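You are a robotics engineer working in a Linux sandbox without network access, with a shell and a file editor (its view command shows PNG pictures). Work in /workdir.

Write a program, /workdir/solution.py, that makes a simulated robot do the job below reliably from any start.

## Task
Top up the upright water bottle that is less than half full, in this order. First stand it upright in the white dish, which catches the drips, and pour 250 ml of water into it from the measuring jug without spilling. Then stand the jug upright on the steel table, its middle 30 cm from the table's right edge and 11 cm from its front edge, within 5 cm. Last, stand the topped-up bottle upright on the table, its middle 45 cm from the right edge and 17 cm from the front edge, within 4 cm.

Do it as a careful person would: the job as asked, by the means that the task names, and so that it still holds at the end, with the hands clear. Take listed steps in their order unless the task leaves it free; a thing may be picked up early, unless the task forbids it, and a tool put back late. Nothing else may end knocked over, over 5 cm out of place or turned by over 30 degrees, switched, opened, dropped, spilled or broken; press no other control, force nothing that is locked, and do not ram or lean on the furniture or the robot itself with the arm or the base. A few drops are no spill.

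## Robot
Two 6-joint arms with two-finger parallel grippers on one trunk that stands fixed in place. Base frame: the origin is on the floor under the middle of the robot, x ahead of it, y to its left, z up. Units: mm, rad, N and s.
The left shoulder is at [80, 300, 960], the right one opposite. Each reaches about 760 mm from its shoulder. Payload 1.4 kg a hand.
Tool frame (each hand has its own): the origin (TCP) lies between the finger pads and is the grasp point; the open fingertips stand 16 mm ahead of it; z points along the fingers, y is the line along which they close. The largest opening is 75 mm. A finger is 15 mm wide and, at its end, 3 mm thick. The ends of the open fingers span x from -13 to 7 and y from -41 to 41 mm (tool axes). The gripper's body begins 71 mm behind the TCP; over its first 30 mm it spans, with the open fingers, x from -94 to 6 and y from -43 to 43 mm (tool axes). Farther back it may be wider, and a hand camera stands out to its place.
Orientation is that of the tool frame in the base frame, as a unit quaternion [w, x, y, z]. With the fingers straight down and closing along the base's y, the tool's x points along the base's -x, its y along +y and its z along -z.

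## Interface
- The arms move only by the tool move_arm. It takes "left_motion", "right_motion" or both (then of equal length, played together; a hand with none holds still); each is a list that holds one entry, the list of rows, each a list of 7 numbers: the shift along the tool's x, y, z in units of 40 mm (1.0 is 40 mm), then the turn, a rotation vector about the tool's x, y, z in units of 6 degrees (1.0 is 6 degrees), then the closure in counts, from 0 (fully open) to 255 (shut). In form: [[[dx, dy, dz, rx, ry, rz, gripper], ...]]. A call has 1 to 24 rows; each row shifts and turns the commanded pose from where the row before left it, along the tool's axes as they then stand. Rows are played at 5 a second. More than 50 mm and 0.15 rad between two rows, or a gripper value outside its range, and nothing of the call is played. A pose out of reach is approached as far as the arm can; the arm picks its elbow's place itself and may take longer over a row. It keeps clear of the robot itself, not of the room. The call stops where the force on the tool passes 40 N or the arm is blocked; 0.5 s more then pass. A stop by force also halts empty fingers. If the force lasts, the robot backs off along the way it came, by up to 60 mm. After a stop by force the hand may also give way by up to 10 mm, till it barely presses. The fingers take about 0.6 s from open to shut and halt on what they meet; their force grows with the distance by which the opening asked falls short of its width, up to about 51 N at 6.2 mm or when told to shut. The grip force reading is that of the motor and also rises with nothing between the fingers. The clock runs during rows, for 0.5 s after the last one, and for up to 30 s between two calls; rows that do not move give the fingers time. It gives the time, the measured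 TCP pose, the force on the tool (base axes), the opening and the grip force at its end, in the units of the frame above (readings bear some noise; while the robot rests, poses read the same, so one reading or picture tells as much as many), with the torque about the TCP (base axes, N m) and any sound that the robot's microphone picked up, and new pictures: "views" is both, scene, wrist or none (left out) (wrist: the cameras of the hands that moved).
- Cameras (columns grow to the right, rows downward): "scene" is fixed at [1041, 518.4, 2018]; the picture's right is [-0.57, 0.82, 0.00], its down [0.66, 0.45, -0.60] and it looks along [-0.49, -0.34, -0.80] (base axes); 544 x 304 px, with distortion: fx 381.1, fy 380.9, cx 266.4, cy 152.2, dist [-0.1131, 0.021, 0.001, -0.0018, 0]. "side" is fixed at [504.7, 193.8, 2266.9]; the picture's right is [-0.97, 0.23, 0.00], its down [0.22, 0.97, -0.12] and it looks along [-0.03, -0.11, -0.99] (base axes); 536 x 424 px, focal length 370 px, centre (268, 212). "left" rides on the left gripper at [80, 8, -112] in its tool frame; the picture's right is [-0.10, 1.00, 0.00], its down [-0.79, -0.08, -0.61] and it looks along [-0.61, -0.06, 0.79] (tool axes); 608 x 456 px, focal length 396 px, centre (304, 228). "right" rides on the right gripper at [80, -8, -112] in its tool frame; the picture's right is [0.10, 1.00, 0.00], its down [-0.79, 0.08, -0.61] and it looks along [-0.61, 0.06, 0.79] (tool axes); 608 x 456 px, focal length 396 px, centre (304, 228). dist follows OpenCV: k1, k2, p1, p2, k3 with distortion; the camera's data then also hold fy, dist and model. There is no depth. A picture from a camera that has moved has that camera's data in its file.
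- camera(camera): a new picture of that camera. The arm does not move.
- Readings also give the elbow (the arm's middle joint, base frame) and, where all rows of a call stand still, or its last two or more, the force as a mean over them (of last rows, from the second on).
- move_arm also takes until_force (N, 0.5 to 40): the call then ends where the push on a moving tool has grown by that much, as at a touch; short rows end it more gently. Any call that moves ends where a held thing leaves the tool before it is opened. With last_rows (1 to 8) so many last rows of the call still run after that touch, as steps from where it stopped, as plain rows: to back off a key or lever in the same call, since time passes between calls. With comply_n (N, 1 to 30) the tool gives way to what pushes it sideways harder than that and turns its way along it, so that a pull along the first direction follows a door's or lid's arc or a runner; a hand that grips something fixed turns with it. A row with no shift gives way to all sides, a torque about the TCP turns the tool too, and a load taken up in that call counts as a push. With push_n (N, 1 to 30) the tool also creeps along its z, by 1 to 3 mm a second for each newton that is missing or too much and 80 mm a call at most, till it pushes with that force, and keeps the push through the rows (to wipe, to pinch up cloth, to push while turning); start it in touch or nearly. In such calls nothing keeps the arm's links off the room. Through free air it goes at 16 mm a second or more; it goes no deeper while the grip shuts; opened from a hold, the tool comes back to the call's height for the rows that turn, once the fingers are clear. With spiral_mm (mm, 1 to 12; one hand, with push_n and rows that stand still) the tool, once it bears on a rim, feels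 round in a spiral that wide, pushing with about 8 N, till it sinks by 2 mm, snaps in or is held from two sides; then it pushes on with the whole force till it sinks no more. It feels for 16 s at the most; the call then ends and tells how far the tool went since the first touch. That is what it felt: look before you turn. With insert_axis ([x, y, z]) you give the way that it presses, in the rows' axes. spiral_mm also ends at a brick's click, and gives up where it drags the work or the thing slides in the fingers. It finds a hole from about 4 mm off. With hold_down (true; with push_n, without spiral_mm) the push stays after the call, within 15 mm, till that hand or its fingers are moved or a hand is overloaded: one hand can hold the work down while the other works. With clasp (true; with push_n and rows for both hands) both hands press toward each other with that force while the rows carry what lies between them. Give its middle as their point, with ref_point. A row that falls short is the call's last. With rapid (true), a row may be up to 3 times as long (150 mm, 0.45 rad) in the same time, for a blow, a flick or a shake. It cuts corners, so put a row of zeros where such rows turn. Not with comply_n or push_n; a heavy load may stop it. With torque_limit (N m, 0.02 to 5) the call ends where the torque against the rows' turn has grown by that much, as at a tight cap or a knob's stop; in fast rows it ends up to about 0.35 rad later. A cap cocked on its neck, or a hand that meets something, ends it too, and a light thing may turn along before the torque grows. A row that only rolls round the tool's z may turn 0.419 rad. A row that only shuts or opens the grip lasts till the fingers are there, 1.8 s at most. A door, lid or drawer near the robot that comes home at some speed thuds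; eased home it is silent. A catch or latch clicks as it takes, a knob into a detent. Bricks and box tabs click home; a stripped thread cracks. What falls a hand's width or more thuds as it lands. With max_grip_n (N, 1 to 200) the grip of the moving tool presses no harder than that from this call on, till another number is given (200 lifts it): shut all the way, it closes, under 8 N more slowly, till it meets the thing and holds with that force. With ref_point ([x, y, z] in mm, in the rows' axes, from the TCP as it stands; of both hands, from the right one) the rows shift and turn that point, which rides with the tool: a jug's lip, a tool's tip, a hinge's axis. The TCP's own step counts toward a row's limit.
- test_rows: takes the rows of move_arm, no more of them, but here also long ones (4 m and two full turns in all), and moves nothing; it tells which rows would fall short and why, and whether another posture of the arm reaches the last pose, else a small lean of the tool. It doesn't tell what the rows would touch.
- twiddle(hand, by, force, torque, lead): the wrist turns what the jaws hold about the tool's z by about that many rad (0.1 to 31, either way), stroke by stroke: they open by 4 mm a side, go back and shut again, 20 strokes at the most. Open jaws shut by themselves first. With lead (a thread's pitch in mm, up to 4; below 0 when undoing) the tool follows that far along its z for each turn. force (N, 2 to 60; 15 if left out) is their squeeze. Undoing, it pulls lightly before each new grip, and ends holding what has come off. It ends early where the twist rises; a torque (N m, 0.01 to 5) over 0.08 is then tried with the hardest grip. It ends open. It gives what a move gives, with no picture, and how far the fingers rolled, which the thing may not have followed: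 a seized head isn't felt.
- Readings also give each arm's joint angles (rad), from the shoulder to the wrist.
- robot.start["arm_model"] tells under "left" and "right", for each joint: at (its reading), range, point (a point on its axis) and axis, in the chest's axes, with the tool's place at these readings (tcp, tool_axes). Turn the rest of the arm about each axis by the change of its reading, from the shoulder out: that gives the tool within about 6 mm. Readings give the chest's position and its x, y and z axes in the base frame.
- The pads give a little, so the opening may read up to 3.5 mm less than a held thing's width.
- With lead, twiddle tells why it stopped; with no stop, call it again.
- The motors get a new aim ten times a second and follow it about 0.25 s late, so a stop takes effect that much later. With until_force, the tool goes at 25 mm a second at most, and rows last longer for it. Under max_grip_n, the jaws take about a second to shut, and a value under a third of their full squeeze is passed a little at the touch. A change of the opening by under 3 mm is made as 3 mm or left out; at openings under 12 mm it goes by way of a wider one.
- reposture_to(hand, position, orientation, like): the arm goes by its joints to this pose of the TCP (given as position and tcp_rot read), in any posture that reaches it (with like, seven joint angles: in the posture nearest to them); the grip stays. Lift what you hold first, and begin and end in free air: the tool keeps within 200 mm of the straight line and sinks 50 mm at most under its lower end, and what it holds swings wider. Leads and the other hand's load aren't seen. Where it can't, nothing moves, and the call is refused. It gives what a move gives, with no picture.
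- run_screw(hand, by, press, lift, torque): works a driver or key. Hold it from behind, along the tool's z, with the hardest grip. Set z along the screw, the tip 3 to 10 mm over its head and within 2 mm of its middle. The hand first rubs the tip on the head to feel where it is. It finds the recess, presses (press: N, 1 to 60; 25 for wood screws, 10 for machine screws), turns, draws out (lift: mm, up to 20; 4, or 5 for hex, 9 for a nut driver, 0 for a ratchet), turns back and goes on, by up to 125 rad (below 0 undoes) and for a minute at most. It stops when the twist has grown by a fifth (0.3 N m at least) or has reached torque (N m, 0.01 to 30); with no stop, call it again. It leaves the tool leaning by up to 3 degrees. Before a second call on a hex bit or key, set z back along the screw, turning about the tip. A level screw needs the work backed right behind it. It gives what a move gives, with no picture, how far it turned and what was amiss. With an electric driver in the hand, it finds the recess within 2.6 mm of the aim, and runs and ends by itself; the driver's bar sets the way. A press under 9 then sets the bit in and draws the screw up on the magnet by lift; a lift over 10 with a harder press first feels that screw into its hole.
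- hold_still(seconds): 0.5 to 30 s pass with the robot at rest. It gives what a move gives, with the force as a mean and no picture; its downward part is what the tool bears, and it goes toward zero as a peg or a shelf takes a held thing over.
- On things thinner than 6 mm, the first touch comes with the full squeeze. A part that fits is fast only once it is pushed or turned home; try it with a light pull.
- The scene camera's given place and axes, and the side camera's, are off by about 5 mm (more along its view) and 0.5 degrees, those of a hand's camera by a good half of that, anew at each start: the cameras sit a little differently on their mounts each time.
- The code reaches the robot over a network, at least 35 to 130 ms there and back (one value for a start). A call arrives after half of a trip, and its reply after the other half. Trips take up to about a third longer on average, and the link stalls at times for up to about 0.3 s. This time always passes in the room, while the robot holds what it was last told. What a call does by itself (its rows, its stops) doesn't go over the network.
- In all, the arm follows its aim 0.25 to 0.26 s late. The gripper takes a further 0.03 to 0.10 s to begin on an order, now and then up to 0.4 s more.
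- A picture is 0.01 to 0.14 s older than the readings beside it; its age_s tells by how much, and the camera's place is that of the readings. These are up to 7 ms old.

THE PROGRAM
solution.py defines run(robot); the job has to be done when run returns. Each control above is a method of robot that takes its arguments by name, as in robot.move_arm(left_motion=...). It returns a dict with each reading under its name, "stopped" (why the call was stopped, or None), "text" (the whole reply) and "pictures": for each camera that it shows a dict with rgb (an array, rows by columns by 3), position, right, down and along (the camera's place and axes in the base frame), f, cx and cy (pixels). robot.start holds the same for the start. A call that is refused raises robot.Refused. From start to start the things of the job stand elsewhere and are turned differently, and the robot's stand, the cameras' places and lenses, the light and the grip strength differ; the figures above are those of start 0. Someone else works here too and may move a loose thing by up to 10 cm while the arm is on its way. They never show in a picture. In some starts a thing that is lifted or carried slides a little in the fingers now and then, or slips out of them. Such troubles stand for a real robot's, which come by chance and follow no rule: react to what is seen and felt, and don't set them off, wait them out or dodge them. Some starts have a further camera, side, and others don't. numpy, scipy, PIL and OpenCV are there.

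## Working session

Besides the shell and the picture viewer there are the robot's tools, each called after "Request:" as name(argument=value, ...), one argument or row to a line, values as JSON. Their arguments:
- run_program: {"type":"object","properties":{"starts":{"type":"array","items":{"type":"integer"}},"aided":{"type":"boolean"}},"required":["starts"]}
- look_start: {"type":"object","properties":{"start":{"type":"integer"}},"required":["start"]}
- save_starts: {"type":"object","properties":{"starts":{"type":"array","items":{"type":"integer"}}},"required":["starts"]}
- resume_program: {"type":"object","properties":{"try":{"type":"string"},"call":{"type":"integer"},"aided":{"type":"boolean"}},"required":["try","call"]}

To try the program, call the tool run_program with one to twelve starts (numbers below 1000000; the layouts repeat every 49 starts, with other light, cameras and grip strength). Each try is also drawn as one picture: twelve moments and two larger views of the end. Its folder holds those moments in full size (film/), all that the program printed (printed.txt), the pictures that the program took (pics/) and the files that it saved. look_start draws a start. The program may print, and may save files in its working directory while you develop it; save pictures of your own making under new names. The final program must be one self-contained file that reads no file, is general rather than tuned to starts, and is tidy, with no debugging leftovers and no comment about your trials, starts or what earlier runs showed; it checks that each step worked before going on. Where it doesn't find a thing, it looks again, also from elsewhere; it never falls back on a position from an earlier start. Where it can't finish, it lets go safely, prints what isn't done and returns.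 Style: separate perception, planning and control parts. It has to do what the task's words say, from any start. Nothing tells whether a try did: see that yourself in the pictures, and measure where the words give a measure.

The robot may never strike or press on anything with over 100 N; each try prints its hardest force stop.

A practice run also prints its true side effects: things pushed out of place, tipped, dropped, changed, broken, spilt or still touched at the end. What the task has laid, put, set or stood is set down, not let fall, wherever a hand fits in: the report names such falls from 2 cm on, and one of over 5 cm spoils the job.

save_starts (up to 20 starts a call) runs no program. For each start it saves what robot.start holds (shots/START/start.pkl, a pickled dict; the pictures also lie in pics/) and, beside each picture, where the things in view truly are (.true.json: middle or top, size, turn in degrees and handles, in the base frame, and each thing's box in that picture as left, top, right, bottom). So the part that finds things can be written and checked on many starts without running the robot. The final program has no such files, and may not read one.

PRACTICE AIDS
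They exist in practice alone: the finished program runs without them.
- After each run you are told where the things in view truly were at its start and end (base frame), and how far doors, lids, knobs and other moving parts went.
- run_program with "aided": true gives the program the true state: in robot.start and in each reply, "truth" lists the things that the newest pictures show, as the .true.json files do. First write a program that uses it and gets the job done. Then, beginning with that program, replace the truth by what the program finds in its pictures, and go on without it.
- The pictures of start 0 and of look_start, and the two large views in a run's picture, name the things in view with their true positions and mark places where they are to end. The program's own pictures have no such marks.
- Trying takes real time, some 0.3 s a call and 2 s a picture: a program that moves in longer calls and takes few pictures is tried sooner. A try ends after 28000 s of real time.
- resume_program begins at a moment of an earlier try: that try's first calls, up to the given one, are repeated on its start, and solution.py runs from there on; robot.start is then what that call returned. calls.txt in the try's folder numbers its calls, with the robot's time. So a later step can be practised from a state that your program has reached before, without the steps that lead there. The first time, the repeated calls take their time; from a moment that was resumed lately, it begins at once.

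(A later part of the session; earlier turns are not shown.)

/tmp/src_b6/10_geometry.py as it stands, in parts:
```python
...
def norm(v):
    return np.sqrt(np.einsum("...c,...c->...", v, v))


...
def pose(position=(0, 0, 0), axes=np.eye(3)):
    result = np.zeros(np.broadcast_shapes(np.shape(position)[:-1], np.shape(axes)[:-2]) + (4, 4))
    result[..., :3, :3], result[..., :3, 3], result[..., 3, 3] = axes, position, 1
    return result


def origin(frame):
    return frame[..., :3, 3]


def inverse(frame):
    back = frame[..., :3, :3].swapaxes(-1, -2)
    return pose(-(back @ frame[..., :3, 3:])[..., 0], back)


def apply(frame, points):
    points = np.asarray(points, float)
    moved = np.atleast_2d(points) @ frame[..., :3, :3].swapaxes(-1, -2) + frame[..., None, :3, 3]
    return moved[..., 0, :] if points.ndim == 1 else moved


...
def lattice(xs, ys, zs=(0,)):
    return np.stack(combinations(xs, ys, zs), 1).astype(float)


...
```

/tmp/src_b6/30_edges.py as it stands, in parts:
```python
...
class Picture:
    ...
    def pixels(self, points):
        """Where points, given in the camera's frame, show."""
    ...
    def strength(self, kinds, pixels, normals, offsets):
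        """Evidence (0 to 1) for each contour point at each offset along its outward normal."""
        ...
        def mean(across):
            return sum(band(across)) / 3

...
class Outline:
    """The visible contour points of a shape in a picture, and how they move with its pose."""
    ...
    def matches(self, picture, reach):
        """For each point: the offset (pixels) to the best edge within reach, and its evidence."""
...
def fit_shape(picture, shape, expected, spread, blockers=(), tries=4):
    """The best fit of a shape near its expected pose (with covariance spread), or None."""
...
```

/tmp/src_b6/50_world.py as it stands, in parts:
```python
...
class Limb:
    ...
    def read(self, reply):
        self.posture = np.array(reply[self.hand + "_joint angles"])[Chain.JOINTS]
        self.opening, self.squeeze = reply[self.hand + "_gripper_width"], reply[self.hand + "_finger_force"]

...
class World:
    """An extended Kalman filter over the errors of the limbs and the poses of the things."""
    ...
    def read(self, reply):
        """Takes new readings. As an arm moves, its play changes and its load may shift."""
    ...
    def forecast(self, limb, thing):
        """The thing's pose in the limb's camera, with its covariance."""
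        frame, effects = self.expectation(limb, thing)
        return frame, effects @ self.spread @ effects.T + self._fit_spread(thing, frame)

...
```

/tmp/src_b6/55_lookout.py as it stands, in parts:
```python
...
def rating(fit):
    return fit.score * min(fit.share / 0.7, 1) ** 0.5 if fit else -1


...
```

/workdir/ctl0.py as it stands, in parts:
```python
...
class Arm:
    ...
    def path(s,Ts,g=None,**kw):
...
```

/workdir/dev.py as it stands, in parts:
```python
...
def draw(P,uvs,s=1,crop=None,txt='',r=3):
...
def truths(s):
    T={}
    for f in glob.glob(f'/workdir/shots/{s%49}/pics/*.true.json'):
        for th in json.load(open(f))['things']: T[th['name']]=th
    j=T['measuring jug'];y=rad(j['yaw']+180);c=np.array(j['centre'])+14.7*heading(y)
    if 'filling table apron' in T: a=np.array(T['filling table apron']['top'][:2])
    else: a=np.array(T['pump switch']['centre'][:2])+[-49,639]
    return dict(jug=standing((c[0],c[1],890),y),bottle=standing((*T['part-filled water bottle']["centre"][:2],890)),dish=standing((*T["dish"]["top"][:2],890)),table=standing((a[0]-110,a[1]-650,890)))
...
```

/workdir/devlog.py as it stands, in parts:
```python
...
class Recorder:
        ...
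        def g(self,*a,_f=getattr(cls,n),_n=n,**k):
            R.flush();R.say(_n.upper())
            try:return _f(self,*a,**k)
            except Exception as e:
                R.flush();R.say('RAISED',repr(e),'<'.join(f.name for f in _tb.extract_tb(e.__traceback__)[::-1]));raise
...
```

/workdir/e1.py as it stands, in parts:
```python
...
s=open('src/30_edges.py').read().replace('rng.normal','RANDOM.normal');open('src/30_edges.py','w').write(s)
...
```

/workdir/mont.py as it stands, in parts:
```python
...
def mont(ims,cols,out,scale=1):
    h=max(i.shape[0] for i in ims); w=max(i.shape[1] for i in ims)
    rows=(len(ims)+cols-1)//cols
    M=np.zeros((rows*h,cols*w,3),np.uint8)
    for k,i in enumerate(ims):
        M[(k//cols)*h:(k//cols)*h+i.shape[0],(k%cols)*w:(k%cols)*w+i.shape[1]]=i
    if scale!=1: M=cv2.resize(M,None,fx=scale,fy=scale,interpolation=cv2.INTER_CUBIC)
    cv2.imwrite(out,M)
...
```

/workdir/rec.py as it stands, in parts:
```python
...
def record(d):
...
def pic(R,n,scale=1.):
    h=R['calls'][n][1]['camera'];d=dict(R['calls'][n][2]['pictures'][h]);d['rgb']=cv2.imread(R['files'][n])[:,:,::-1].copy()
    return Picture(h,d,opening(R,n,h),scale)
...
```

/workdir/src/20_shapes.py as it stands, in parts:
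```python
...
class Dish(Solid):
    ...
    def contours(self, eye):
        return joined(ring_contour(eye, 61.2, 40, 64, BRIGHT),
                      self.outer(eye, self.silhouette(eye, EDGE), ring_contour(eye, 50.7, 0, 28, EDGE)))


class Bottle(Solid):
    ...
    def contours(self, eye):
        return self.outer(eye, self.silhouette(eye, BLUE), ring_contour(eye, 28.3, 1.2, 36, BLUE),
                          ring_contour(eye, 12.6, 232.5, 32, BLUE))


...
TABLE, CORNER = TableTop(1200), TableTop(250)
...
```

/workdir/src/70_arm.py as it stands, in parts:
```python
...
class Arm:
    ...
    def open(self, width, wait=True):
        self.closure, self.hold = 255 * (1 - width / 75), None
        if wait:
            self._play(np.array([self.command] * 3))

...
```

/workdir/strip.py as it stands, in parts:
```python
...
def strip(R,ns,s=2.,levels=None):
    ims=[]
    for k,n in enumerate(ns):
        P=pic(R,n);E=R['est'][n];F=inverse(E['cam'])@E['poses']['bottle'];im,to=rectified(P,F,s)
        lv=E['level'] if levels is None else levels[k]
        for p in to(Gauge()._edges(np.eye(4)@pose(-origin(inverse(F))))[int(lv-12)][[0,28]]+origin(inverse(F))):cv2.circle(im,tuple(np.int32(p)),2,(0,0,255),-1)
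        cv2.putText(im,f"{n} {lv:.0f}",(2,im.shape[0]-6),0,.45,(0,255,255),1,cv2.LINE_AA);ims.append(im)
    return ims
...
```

```bash
cd /workdir; export OMP_NUM_THREADS=1 OPENBLAS_NUM_THREADS=1; cat /tmp/m1.txt | tail -4; cat > t76.py <<'E'
from rec import *
for d in sorted(glob.glob('runs/0[12][0-9]_start*')):
    if not os.path.exists(d+'/rec.pkl') or int(d[5:8])<17: continue
    R=record(d);n=int(d.split('start')[1])
    try:T=origin(truths(n)['table'])
    except Exception: continue
    E=[(k,e) for k,e in R['est'].items() if 'table' in e['poses']]
    if not E: continue
    L=[l for l in open(d+'/log.txt') if 'fit table' in l]
    print(d[5:],T[:2],'first',E[0][0],(origin(E[0][1]['poses']['table'])-T)[:2].round(),'last',(origin(E[-1][1]['poses']['table'])-T)[:2].round(),L[0].split('table')[1].strip(),'n',len(L))
E
timeout 400 python3 t76.py; sed -n 1,30p runs/024_start201/log.txt | cut -c1-220
```

```text
Setback: the load has slid in the right hand
Done: poured 247 ml.
7 OK   in 249 spill 0 jug 8/7 bottle 2 dish 20/-2 t 272 cpu 38 calls 266 pics 76 (43s)
     stream off=5.4@207
017_start1 [ 525. -480.] first 4 [-16.  13.] last [2. 5.] 0.47 sh0.58 su2.6 n 16
017_start14 [ 475. -530.] first 4 [ 5. -8.] last [ 4. -0.] 0.47 sh0.92 su1.9 n 48
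017_start21 [ 425. -580.] first 4 [-2.  6.] last [-15.   0.] 0.39 sh1.00 su1.9 n 15
017_start23 [ 475. -480.] first 4 [-6. 12.] last [19.  4.] 0.38 sh0.72 su2.4 n 47
017_start28 [ 525. -580.] first 4 [2. 2.] last [-9. -2.] 0.49 sh0.94 su0.8 n 53
017_start35 [ 475. -530.] first 4 [2. 4.] last [-9. -2.] 0.52 sh0.96 su1.7 n 36
017_start5 [ 425. -530.] first 4 [3. 3.] last [-11.  -0.] 0.50 sh0.97 su1.8 n 21
017_start6 [ 525. -480.] first 4 [-20.  18.] last [0. 2.] 0.41 sh0.52 su1.0 n 45
  1    0.0     3s   l 6 travel<rise<attempt<run miss[ 1.  0. -3.] dq[-0.   0.5  0.3  0.  -0.   0. ] w75.0 g0.1 F[-0. -0. -4.] W0.0 lead0 
  2    1.9     6s   r 6 travel<rise<attempt<run miss[ 1.  1. -2.] dq[-0.   0.4  0.2 -0.  -0.3 -0.2] w75.0 g0.0 F[-2. -0. -4.] W0.0 lead0 
  2    3.6     6s FIND_TABLE
  3    3.6    14s   r 21 travel<go<view<find_table miss[-1.  1. -1.] dq[ 0.1 -0.4  0.5 -0.2  0.3 -0.4] w75.0 g0.0 F[-2.  4. -8.] W0.0 lead0 
  4    8.8    18s      fit table 0.52 sh0.73 su2.2
  4    8.8    18s   pic r find_table<find_table<g<attempt  lv0
  4    8.8    18s FIND_THINGS
  5    8.8    25s   r 7 travel<go<view<find_things miss[ 1. -2. -1.] dq[-0.3  0.5 -0.5  0.5  0.4 -0.2] w75.0 g0.1 F[ 2. -1.  3.] W0.0 lead0 
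  6   12.6    28s      fit dish 0.50 sh0.81 su1.5
  6   12.6    30s      fit jug 0.52 sh0.87 su2.6
  6   12.6    30s   pic r look<find_things<g<attempt dish?[586. -58. 890.] err[ 0. -4. -0.] jug?[ 551. -258.  890.] err[-0. -2. -0.] dyaw-0 lv0
  7   12.6    39s   r 9 travel<go<view<find_things miss[-1. -1. -0.] dq[-0.  -0.4  0.4  0.1 -0.   0.5] w75.0 g0.1 F[-2. -1. -6.] W0.0 lead0 
  8   18.6    43s      fit dish 0.55 sh1.00 su1.5
  8   18.6    46s      fit bottle 0.45 sh1.00 su1.2
  8   18.6    46s   pic r look<find_things<g<attempt dish[581. -56. 890.] err[-5. -2. -0.] bottle?[594. 132. 890.] err[-1. -1. -0.] jug?[ 544. -257.  890.] err[-6. -1. -0.] dyaw-0 lv0
  9   18.6    55s   l 10 travel<go<view<find_things miss[ 1.  1. -0.] dq[-0.5  0.   0.1 -0.1 -0.2 -0.2] w75.0 g0.0 F[-1.  2. -4.] W0.0 lead0 
 10   24.3    58s      fit dish 0.46 sh1.00 su1.3
 10   24.3    59s      fit bottle 0.55 sh0.53 su0.9
 10   24.3    61s   pic l look<find_things<g<attempt dish[578. -55. 890.] err[-8. -1. -0.] bottle[591. 132. 890.] err[-4. -1. -0.] jug?[ 542. -256.  890.] err[-8. -0. -0.] dyaw-0 lv73
 11   24.3    70s   l 12 travel<go<view<find_things miss[-2. -2.  2.] dq[ 0.2  0.  -1.   1.7  0.5 -1.1] w75.0 g0.0 F[-8. -5. -4.] W0.0 lead0 
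 12   30.1    73s      fit dish 0.56 sh1.00 su0.8
 12   30.1    73s      fit jug 0.35 sh1.00 su0.8
 12   30.1    74s   pic l look<find_things<g<attempt dish[577. -56. 890.] err[-9. -2.  0.] bottle[589. 132. 890.] err[-6. -2. -0.] jug[ 541. -256.  890.] err[-9. -0. -0.] dyaw-0 lv73
 12   30.1    74s MOVE_DISH
 13   30.1    89s   r 24 travel<go<watch<take miss[-9.  4.  2.] dq[ 0.7 -1.1  0.7  0.1 -0.2  4.4] w75.0 g0.0 F[-10.  -3.  -8.] W0.0 lead0 
 14   37.8    91s   r 1 travel<go<watch<take miss[-2.  2.  3.] dq[ 0.3  0.  -0.7  0.6  0.1  0.5] w75.0 g0.0 F[-8. -2. -6.] W0.0 lead0 
 15   38.5   102s   l 24 travel<go<take<move_dish miss[-1.  3.  5.] dq[-0.3 -0.8  0.3  0.4 -0.4  0.5] w42.0 g0.1 F[-2.  2. -1.] W0.0 lead0 
 16   44.5   105s      fit dish 0.33 sh0.92 su0.4
 16   44.5   105s   pic r look<_sight<take<move_dish dish[577. -56. 890.] err[-9. -2.  0.] bottle[589. 131. 890.] err[-6. -2. -0.] jug[ 541. -257.  890.] err[-9. -0. -0.] dyaw-0 lv73
 17   44.5   107s      fit dish 0.48 sh0.66 su1.3Traceback (most recent call last):
  File "/workdir/t76.py", line 10, in <module>
    print(d[5:],T[:2],'first',E[0][0],(origin(E[0][1]['poses']['table'])-T)[:2].round(),'last',(origin(E[-1][1]['poses']['table'])-T)[:2].round(),L[0].split('table')[1].strip(),'n',len(L))
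                                                                                                                                                  ~^^^
IndexError: list index out of range
```

```bash
cd /workdir; export OMP_NUM_THREADS=1 OPENBLAS_NUM_THREADS=1; sed -i 's/int(d\[5:8\])<17/int(d[5:8])<19/' t76.py; timeout 400 python3 t76.py; cat > t77.py <<'E'
from rec import *
# table overlays: t77.py RUN:call ...
ims=[]
for a in sys.argv[1:]:
    r,n=a.split(':');n=int(n);R=record('runs/'+r);P=pic(R,n);E=R['est'][n];C=inverse(E['cam']);uvs=[]
    for T in (E['poses']['table'],truths(int(r.split('start')[1]))['table']):
        F=C@T;p=apply(F,TABLE.contours(origin(inverse(F)))[0]);uvs.append(P.pixels(p[p[:,2]>30])[::2])
    ims.append(draw(P,uvs,1.4,txt=a,r=5))
mont(ims,2,'v/a.png',1)
E
timeout 100 python3 t77.py 024_start201:4 024_start201:6 024_start210:4 024_start224:4
```

```text
019_start14 [ 475. -530.] first 4 [ 6. -6.] last [ 5. -1.] 0.47 sh0.93 su1.9 n 22
019_start21 [ 425. -580.] first 4 [ 3. -2.] last [-13.   3.] 0.41 sh1.00 su2.0 n 8
019_start23 [ 475. -480.] first 4 [ 2. -1.] last [17.  5.] 0.46 sh0.72 su2.5 n 14
019_start28 [ 525. -580.] first 4 [-1. 19.] last [-9.  0.] 0.49 sh0.94 su1.4 n 11
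019_start35 [ 475. -530.] first 4 [ 3. -0.] last [-7. -2.] 0.57 sh0.98 su1.6 n 16
019_start5 [ 425. -530.] first 4 [1. 3.] last [-11.   1.] 0.51 sh0.96 su3.2 n 12
019_start50 [ 525. -480.] first 4 [-18.  -1.] last [4. 2.] 0.52 sh0.62 su3.0 n 17
019_start6 [ 525. -480.] first 4 [-23.  19.] last [-3.  7.] 0.39 sh0.51 su1.1 n 7
020_start11 [ 475. -580.] first 4 [-1. -8.] last [-0.  1.] 0.44 sh1.00 su1.9 n 17
020_start19 [ 525. -580.] first 4 [ 0. 14.] last [3. 6.] 0.45 sh0.94 su2.8 n 21
020_start24 [ 475. -580.] first 4 [-9. 22.] last [-4.  7.] 0.52 sh0.83 su1.6 n 16
020_start25 [ 475. -530.] first 4 [ -5. -12.] last [-1.  1.] 0.56 sh0.99 su1.9 n 22
020_start36 [ 475. -480.] first 4 [-35.   6.] last [-8.  3.] 0.50 sh0.99 su2.6 n 16
020_start38 [ 425. -580.] first 4 [ 3. -1.] last [-3.  3.] 0.46 sh1.00 su3.1 n 15
020_start55 [ 525. -480.] first 4 [-36.   3.] last [0. 5.] 0.63 sh0.88 su2.2 n 13
020_start9 [ 475. -530.] first 4 [-8. 21.] last [2. 4.] 0.55 sh0.79 su2.2 n 11
021_start49 [ 425. -530.] first 4 [ 1. 16.] last [-8.  5.] 0.48 sh0.96 su3.6 n 13
021_start51 [ 525. -530.] first 4 [-13.   2.] last [4. 3.] 0.49 sh0.90 su1.9 n 21
021_start52 [ 525. -530.] first 4 [-14.  -2.] last [6. 8.] 0.55 sh0.89 su2.6 n 16
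021_start53 [ 475. -580.] first 4 [ 9. 20.] last [14.  2.] 0.45 sh1.00 su2.1 n 13
021_start56 [ 475. -480.] first 4 [ -7. -15.] last [4. 3.] 0.43 sh0.80 su2.3 n 23
021_start57 [ 475. -530.] first 4 [-8.  4.] last [11.  2.] 0.47 sh0.93 su2.4 n 15
021_start59 [ 425. -530.] first 4 [-26.  16.] last [-10.   5.] 0.54 sh0.79 su2.9 n 11
021_start61 [ 425. -530.] first 4 [-2.  9.] last [-2.  6.] 0.49 sh0.96 su2.9 n 18
022_start111 [ 475. -580.] first 4 [1. 0.] last [ 7. -5.] 0.44 sh1.00 su2.3 n 20
022_start113 [ 525. -530.] first 4 [13.  2.] last [ 1. -0.] 0.51 sh0.88 su1.8 n 26
022_start114 [ 475. -530.] first 4 [-1. -8.] last [5. 3.] 0.54 sh1.00 su1.8 n 15
022_start115 [ 525. -530.] first 4 [-15.  -6.] last [-6.  6.] 0.53 sh0.90 su2.2 n 17
022_start116 [ 475. -530.] first 4 [ 3. -4.] last [13.  5.] 0.45 sh0.92 su2.0 n 15
022_start118 [ 525. -580.] first 4 [-19. -18.] last [-9.  2.] 0.45 sh1.00 su1.4 n 20
022_start120 [ 475. -530.] first 4 [-1.  6.] last [6. 4.] 0.49 sh0.91 su3.1 n 14
022_start124 [ 475. -480.] first 4 [ 4. -4.] last [ 6. -0.] 0.54 sh0.83 su1.1 n 17
023_start174 [ 475. -530.] first 4 [7. 2.] last [3. 4.] 0.48 sh0.80 su1.5 n 11
023_start176 [ 475. -480.] first 4 [ 4. 39.] last [-14.  36.] 0.47 sh0.63 su1.1 n 17
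023_start177 [ 475. -530.] first 4 [-8. -2.] last [5. 2.] 0.52 sh0.94 su2.3 n 20
023_start178 [ 475. -530.] first 4 [-2.  5.] last [-2.  9.] 0.50 sh0.85 su3.0 n 14
023_start179 [ 475. -530.] first 4 [10.  0.] last [ 1. -2.] 0.45 sh1.00 su1.5 n 12
023_start180 [ 475. -530.] first 4 [ 7. -1.] last [8. 1.] 0.43 sh0.91 su1.9 n 16
023_start181 [ 425. -530.] first 4 [-54.  26.] last [-20.  26.] 0.48 sh0.80 su2.4 n 16
023_start184 [ 425. -530.] first 4 [-39.  31.] last [-2. 14.] 0.46 sh0.72 su3.0 n 17
024_start201 [ 425. -530.] first 4 [-55.  20.] last [-67.  -1.] 0.52 sh0.73 su2.2 n 4
024_start210 [ 475. -530.] first 4 [-2.  5.] last [3. 3.] 0.52 sh1.00 su2.3 n 17
024_start214 [ 475. -530.] first 4 [0. 2.] last [11.  5.] 0.52 sh1.00 su2.0 n 19
024_start219 [ 475. -480.] first 4 [-30.  13.] last [15.  6.] 0.56 sh0.87 su1.4 n 20
024_start224 [ 525. -580.] first 4 [-1. -5.] last [-9. -2.] 0.39 sh0.96 su1.4 n 13
024_start225 [ 475. -480.] first 4 [ 2. -2.] last [-11.   0.] 0.56 sh0.85 su0.8 n 17
024_start228 [ 475. -530.] first 4 [-2. -8.] last [6. 0.] 0.56 sh0.98 su3.1 n 19
024_start231 [ 475. -530.] first 4 [3. 5.] last [-7. -1.] 0.45 sh0.92 su1.6 n 14
```

```bash
cd /workdir; export OMP_NUM_THREADS=1 OPENBLAS_NUM_THREADS=1; timeout 100 python3 t77.py 024_start201:4 023_start176:4 023_start181:4 024_start210:4 && echo ok
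```

```text
ok
```

View /workdir/v/a.png

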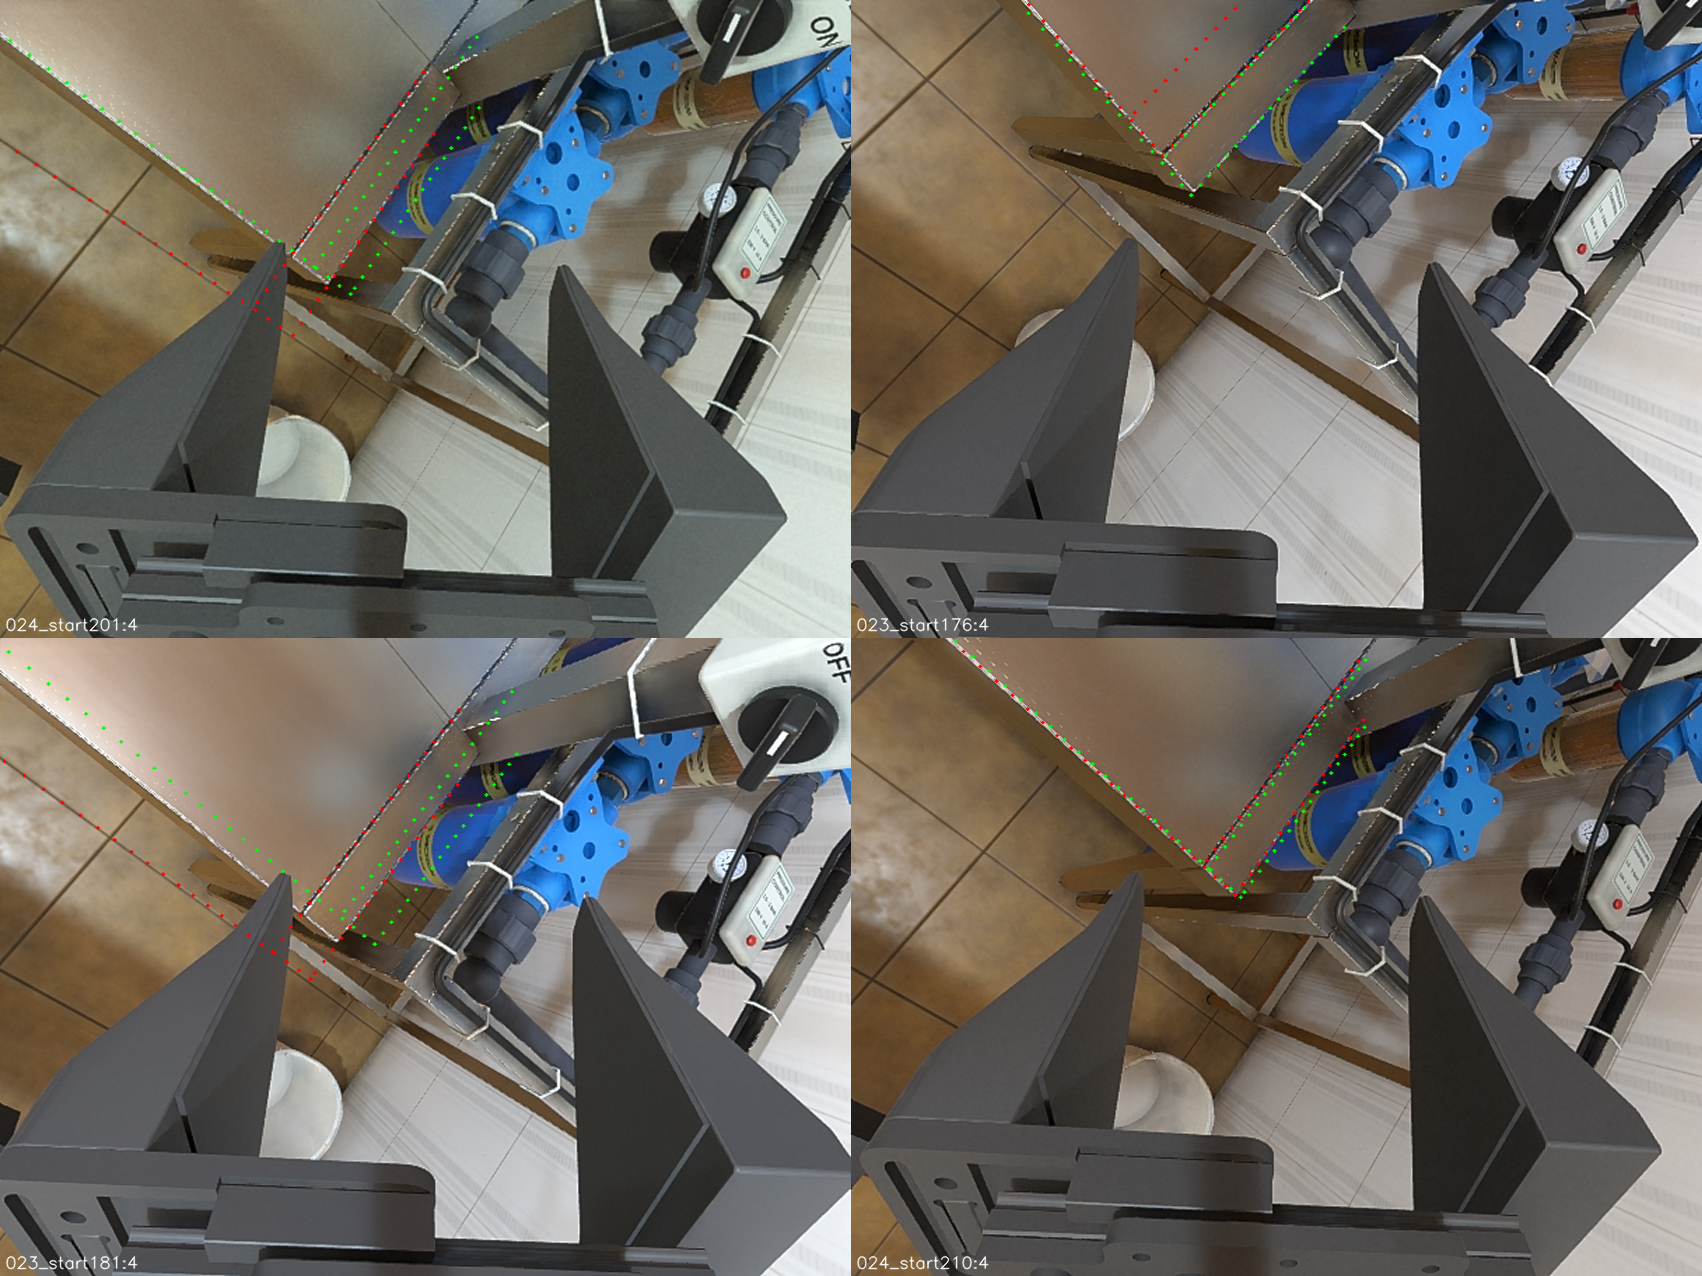

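```bash
cd /workdir; export OMP_NUM_THREADS=1 OPENBLAS_NUM_THREADS=1; cat > t78.py <<'E'
from rec import *
# all candidate corner fits in each run's first picture, with per-line scores
class Line(TableTop):
    def __init__(s,k): s.lines=[CORNER.lines[k]]
LINES=[Line(k) for k in range(3)]
def per_line(P,frame):
    out=[]
    for L in LINES:
        o=Outline(P,L,frame)
        if len(o.pixels)<3: out.append((0,0));continue
        off,ev=o.matches(P,1.5);b=P.strength(o.kinds,o.pixels,o.normals,L.BESIDE)
        out.append((np.mean(ev/(1+(off/.75)**2))-.7*b.mean(),len(ev)))
    return out
res={}
part=int(sys.argv[1])
for d in sorted(glob.glob('runs/0[12][0-9]_start*'))[part::2]:
    if not os.path.exists(d+'/rec.pkl') or int(d[5:8])<19: continue
    R=record(d);n=int(d.split('start')[1]);T=origin(truths(n)['table'])
    W=World(R['start']);k=min(R['est'])
    for c in range(1,k):W.read(R['calls'][c][2])
    L=W.limbs['right'];P=pic(R,k);frame,spread=W.forecast(L,W.table);spread[:2,:2]/=9;fits=[]
    t=time.time()
    for off in lattice((-80,-40,0,40,80),(-80,-40,0,40,80)):
        f=fit_shape(P,CORNER,frame@pose(off),spread,[],tries=3)
        if f:fits.append(f)
    fits.sort(key=lambda f:-rating(f));keep=[]
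    for f in fits:
        c=P.pixels(origin(f.frame))
        if all(norm(c-P.pixels(origin(g.frame)))>6 for g in keep):keep.append(f)
    used=P.pixels(origin(inverse(R['est'][k]['cam'])@R['est'][k]['poses']['table']))
    res[d]=(k,keep[:6])
    print(d[5:],' | '.join(f"{'*' if norm(P.pixels(origin(f.frame))-used)<6 else ''}{rating(f):.2f} x{sum(norm(P.pixels(origin(f.frame))-P.pixels(origin(g.frame)))<6 for g in fits)} ("+' '.join(f'{s:.2f}' for s,m in per_line(P,f.frame))+')' for f in keep[:3]),flush=True)
pickle.dump({d:(k,[tuple(f) for f in fs]) for d,(k,fs) in res.items()},open(f'/tmp/tab{part}.pkl','wb'))
E
(timeout 550 python3 t78.py 0 > /tmp/a0.txt 2>&1 &); timeout 550 python3 t78.py 1 > /tmp/a1.txt 2>&1; sleep 5; sort /tmp/a0.txt /tmp/a1.txt
```

```text
019_start14 *0.47 x13 (0.55 0.38 0.50) | 0.27 x2 (0.01 0.34 0.47) | 0.27 x1 (0.01 0.43 0.25)
019_start21 *0.41 x8 (0.47 0.29 0.46) | 0.34 x1 (0.40 0.21 0.41) | 0.28 x4 (0.44 0.00 0.42)
019_start23 *0.43 x9 (0.61 0.43 0.32) | 0.27 x1 (0.04 0.37 0.36) | 0.26 x3 (0.34 0.32 0.09)
019_start28 *0.52 x10 (0.61 0.51 0.43) | 0.36 x5 (0.61 -0.00 0.56) | 0.34 x4 (0.54 0.18 0.29)
019_start35 *0.57 x17 (0.67 0.49 0.56) | 0.41 x2 (0.68 0.01 0.47) | 0.35 x3 (0.51 0.29 0.27)
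019_start5 *0.52 x13 (0.53 0.53 0.50) | 0.25 x3 (0.01 0.56 0.17) | 0.24 x2 (0.03 0.47 0.25)
019_start50 *0.50 x7 (0.64 0.53 0.47) | 0.39 x1 (0.68 -0.01 0.62) | 0.29 x2 (0.30 0.30 0.28)
019_start6 *0.34 x6 (0.40 0.48 0.34) | 0.33 x1 (0.57 0.01 0.64) | 0.30 x7 (0.41 0.15 0.35)
020_start11 *0.44 x14 (0.59 0.35 0.35) | 0.33 x4 (0.60 -0.00 0.43) | 0.24 x2 (0.01 0.40 0.27)
020_start19 *0.46 x11 (0.60 0.40 0.39) | 0.36 x3 (0.50 0.31 0.29) | 0.34 x5 (0.61 -0.00 0.50)
020_start24 *0.53 x12 (0.60 0.56 0.44) | 0.40 x3 (0.45 0.42 0.35) | 0.40 x2 (0.04 0.54 0.45)
020_start25 *0.56 x14 (0.66 0.46 0.56) | 0.47 x6 (0.68 0.01 0.67) | 0.37 x1 (0.40 0.37 0.34)
020_start36 *0.50 x7 (0.67 0.62 0.17) | 0.46 x4 (0.71 0.00 0.61) | 0.30 x3 (0.58 0.14 0.17)
020_start38 *0.46 x11 (0.54 0.39 0.44) | 0.32 x2 (0.55 0.01 0.45) | 0.26 x4 (0.10 0.38 0.30)
020_start55 *0.63 x10 (0.78 0.63 0.49) | 0.49 x2 (0.17 0.62 0.56) | 0.47 x2 (0.02 0.66 0.52)
020_start9 *0.56 x11 (0.42 0.65 0.51) | 0.48 x3 (0.46 0.50 0.47) | 0.47 x1 (0.04 0.60 0.49)
021_start49 *0.47 x13 (0.59 0.47 0.36) | 0.34 x1 (0.57 0.00 0.53) | 0.32 x1 (0.03 0.51 0.40)
021_start51 *0.50 x16 (0.58 0.51 0.43) | 0.32 x5 (0.11 0.45 0.38) | 0.32 x2 (0.52 0.07 0.45)
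021_start52 *0.56 x11 (0.73 0.56 0.40) | 0.42 x4 (0.75 -0.00 0.50) | 0.41 x4 (0.35 0.49 0.41)
021_start53 *0.49 x12 (0.61 0.42 0.43) | 0.37 x5 (0.64 -0.00 0.49) | 0.36 x3 (0.52 0.37 0.21)
021_start56 *0.43 x10 (0.64 0.36 0.33) | 0.41 x3 (0.64 0.00 0.59) | 0.27 x2 (0.45 0.01 0.37)
021_start57 *0.47 x17 (0.61 0.52 0.28) | 0.38 x1 (0.67 0.01 0.57) | 0.31 x2 (0.03 0.55 0.25)
021_start59 *0.54 x12 (0.24 0.69 0.49) | 0.51 x1 (0.05 0.64 0.50) | 0.45 x2 (0.01 0.69 0.43)
021_start61 *0.52 x11 (0.49 0.60 0.47) | 0.46 x1 (0.44 0.49 0.44) | 0.34 x3 (0.02 0.63 0.38)
022_start111 *0.44 x12 (0.58 0.34 0.38) | 0.32 x6 (0.61 0.00 0.41) | 0.24 x1 (0.06 0.32 0.36)
022_start113 *0.52 x13 (0.66 0.44 0.47) | 0.36 x7 (0.56 0.27 0.27) | 0.33 x4 (0.54 0.24 0.24)
022_start114 *0.54 x14 (0.62 0.50 0.51) | 0.43 x2 (0.63 0.00 0.66) | 0.43 x3 (0.50 0.47 0.33)
022_start115 *0.54 x13 (0.69 0.63 0.31) | 0.44 x1 (0.73 -0.00 0.69) | 0.36 x2 (0.03 0.51 0.33)
022_start116 *0.45 x12 (0.59 0.40 0.39) | 0.36 x3 (0.61 0.00 0.49) | 0.27 x1 (0.41 0.02 0.41)
022_start118 *0.46 x7 (0.61 0.34 0.41) | 0.43 x6 (0.65 0.00 0.59) | 0.29 x3 (0.44 0.21 0.22)
022_start120 *0.49 x15 (0.65 0.54 0.31) | 0.37 x2 (0.67 0.00 0.52) | 0.35 x2 (0.53 0.22 0.36)
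022_start124 *0.48 x9 (0.63 0.42 0.41) | 0.35 x2 (0.31 0.38 0.34) | 0.31 x1 (-0.01 0.49 0.26)
023_start174 *0.48 x13 (0.62 0.44 0.41) | 0.43 x3 (0.60 0.01 0.64) | 0.28 x2 (0.45 0.03 0.40)
023_start176 0.49 x11 (0.59 0.45 0.42) | *0.45 x2 (0.60 0.00 0.71) | 0.39 x3 (0.55 0.40 0.19)
023_start177 *0.53 x14 (0.67 0.62 0.31) | 0.47 x4 (0.36 0.64 0.40) | 0.39 x1 (0.68 0.01 0.47)
023_start178 *0.50 x15 (0.65 0.49 0.37) | 0.42 x3 (0.63 -0.00 0.57) | 0.38 x1 (0.53 0.35 0.27)
023_start179 *0.44 x10 (0.60 0.33 0.39) | 0.38 x5 (0.61 -0.00 0.55) | 0.28 x3 (0.41 0.25 0.20)
023_start180 *0.43 x13 (0.53 0.39 0.38) | 0.27 x1 (0.54 0.00 0.34) | 0.25 x1 (0.03 0.40 0.25)
023_start181 0.50 x11 (0.42 0.52 0.53) | *0.47 x2 (0.35 0.60 0.45) | 0.40 x1 (0.03 0.62 0.49)
023_start184 *0.51 x7 (0.45 0.50 0.57) | 0.42 x6 (0.24 0.47 0.51) | 0.38 x3 (0.18 0.42 0.56)
024_start201 *0.53 x4 (0.45 0.63 0.49) | 0.48 x10 (0.44 0.55 0.43) | 0.29 x3 (0.04 0.60 0.27)
024_start210 *0.52 x12 (0.66 0.51 0.37) | 0.44 x2 (0.68 0.00 0.68) | 0.38 x2 (0.51 0.38 0.27)
024_start214 *0.54 x12 (0.67 0.46 0.47) | 0.42 x2 (0.67 0.01 0.58) | 0.34 x2 (0.52 0.31 0.24)
024_start219 *0.56 x10 (0.68 0.65 0.37) | 0.43 x1 (0.69 0.00 0.67) | 0.41 x1 (0.00 0.63 0.38)
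024_start224 *0.39 x9 (0.55 0.32 0.29) | 0.29 x5 (0.57 0.00 0.38) | 0.28 x3 (0.38 0.13 0.34)
024_start225 *0.56 x10 (0.63 0.51 0.51) | 0.46 x2 (0.62 0.00 0.68) | 0.45 x4 (0.41 0.45 0.49)
024_start228 *0.56 x12 (0.69 0.59 0.37) | 0.49 x4 (0.70 0.00 0.73) | 0.39 x3 (0.47 0.44 0.26)
024_start231 *0.45 x17 (0.61 0.42 0.34) | 0.37 x2 (0.62 -0.00 0.51) | 0.29 x1 (0.07 0.43 0.34)
```

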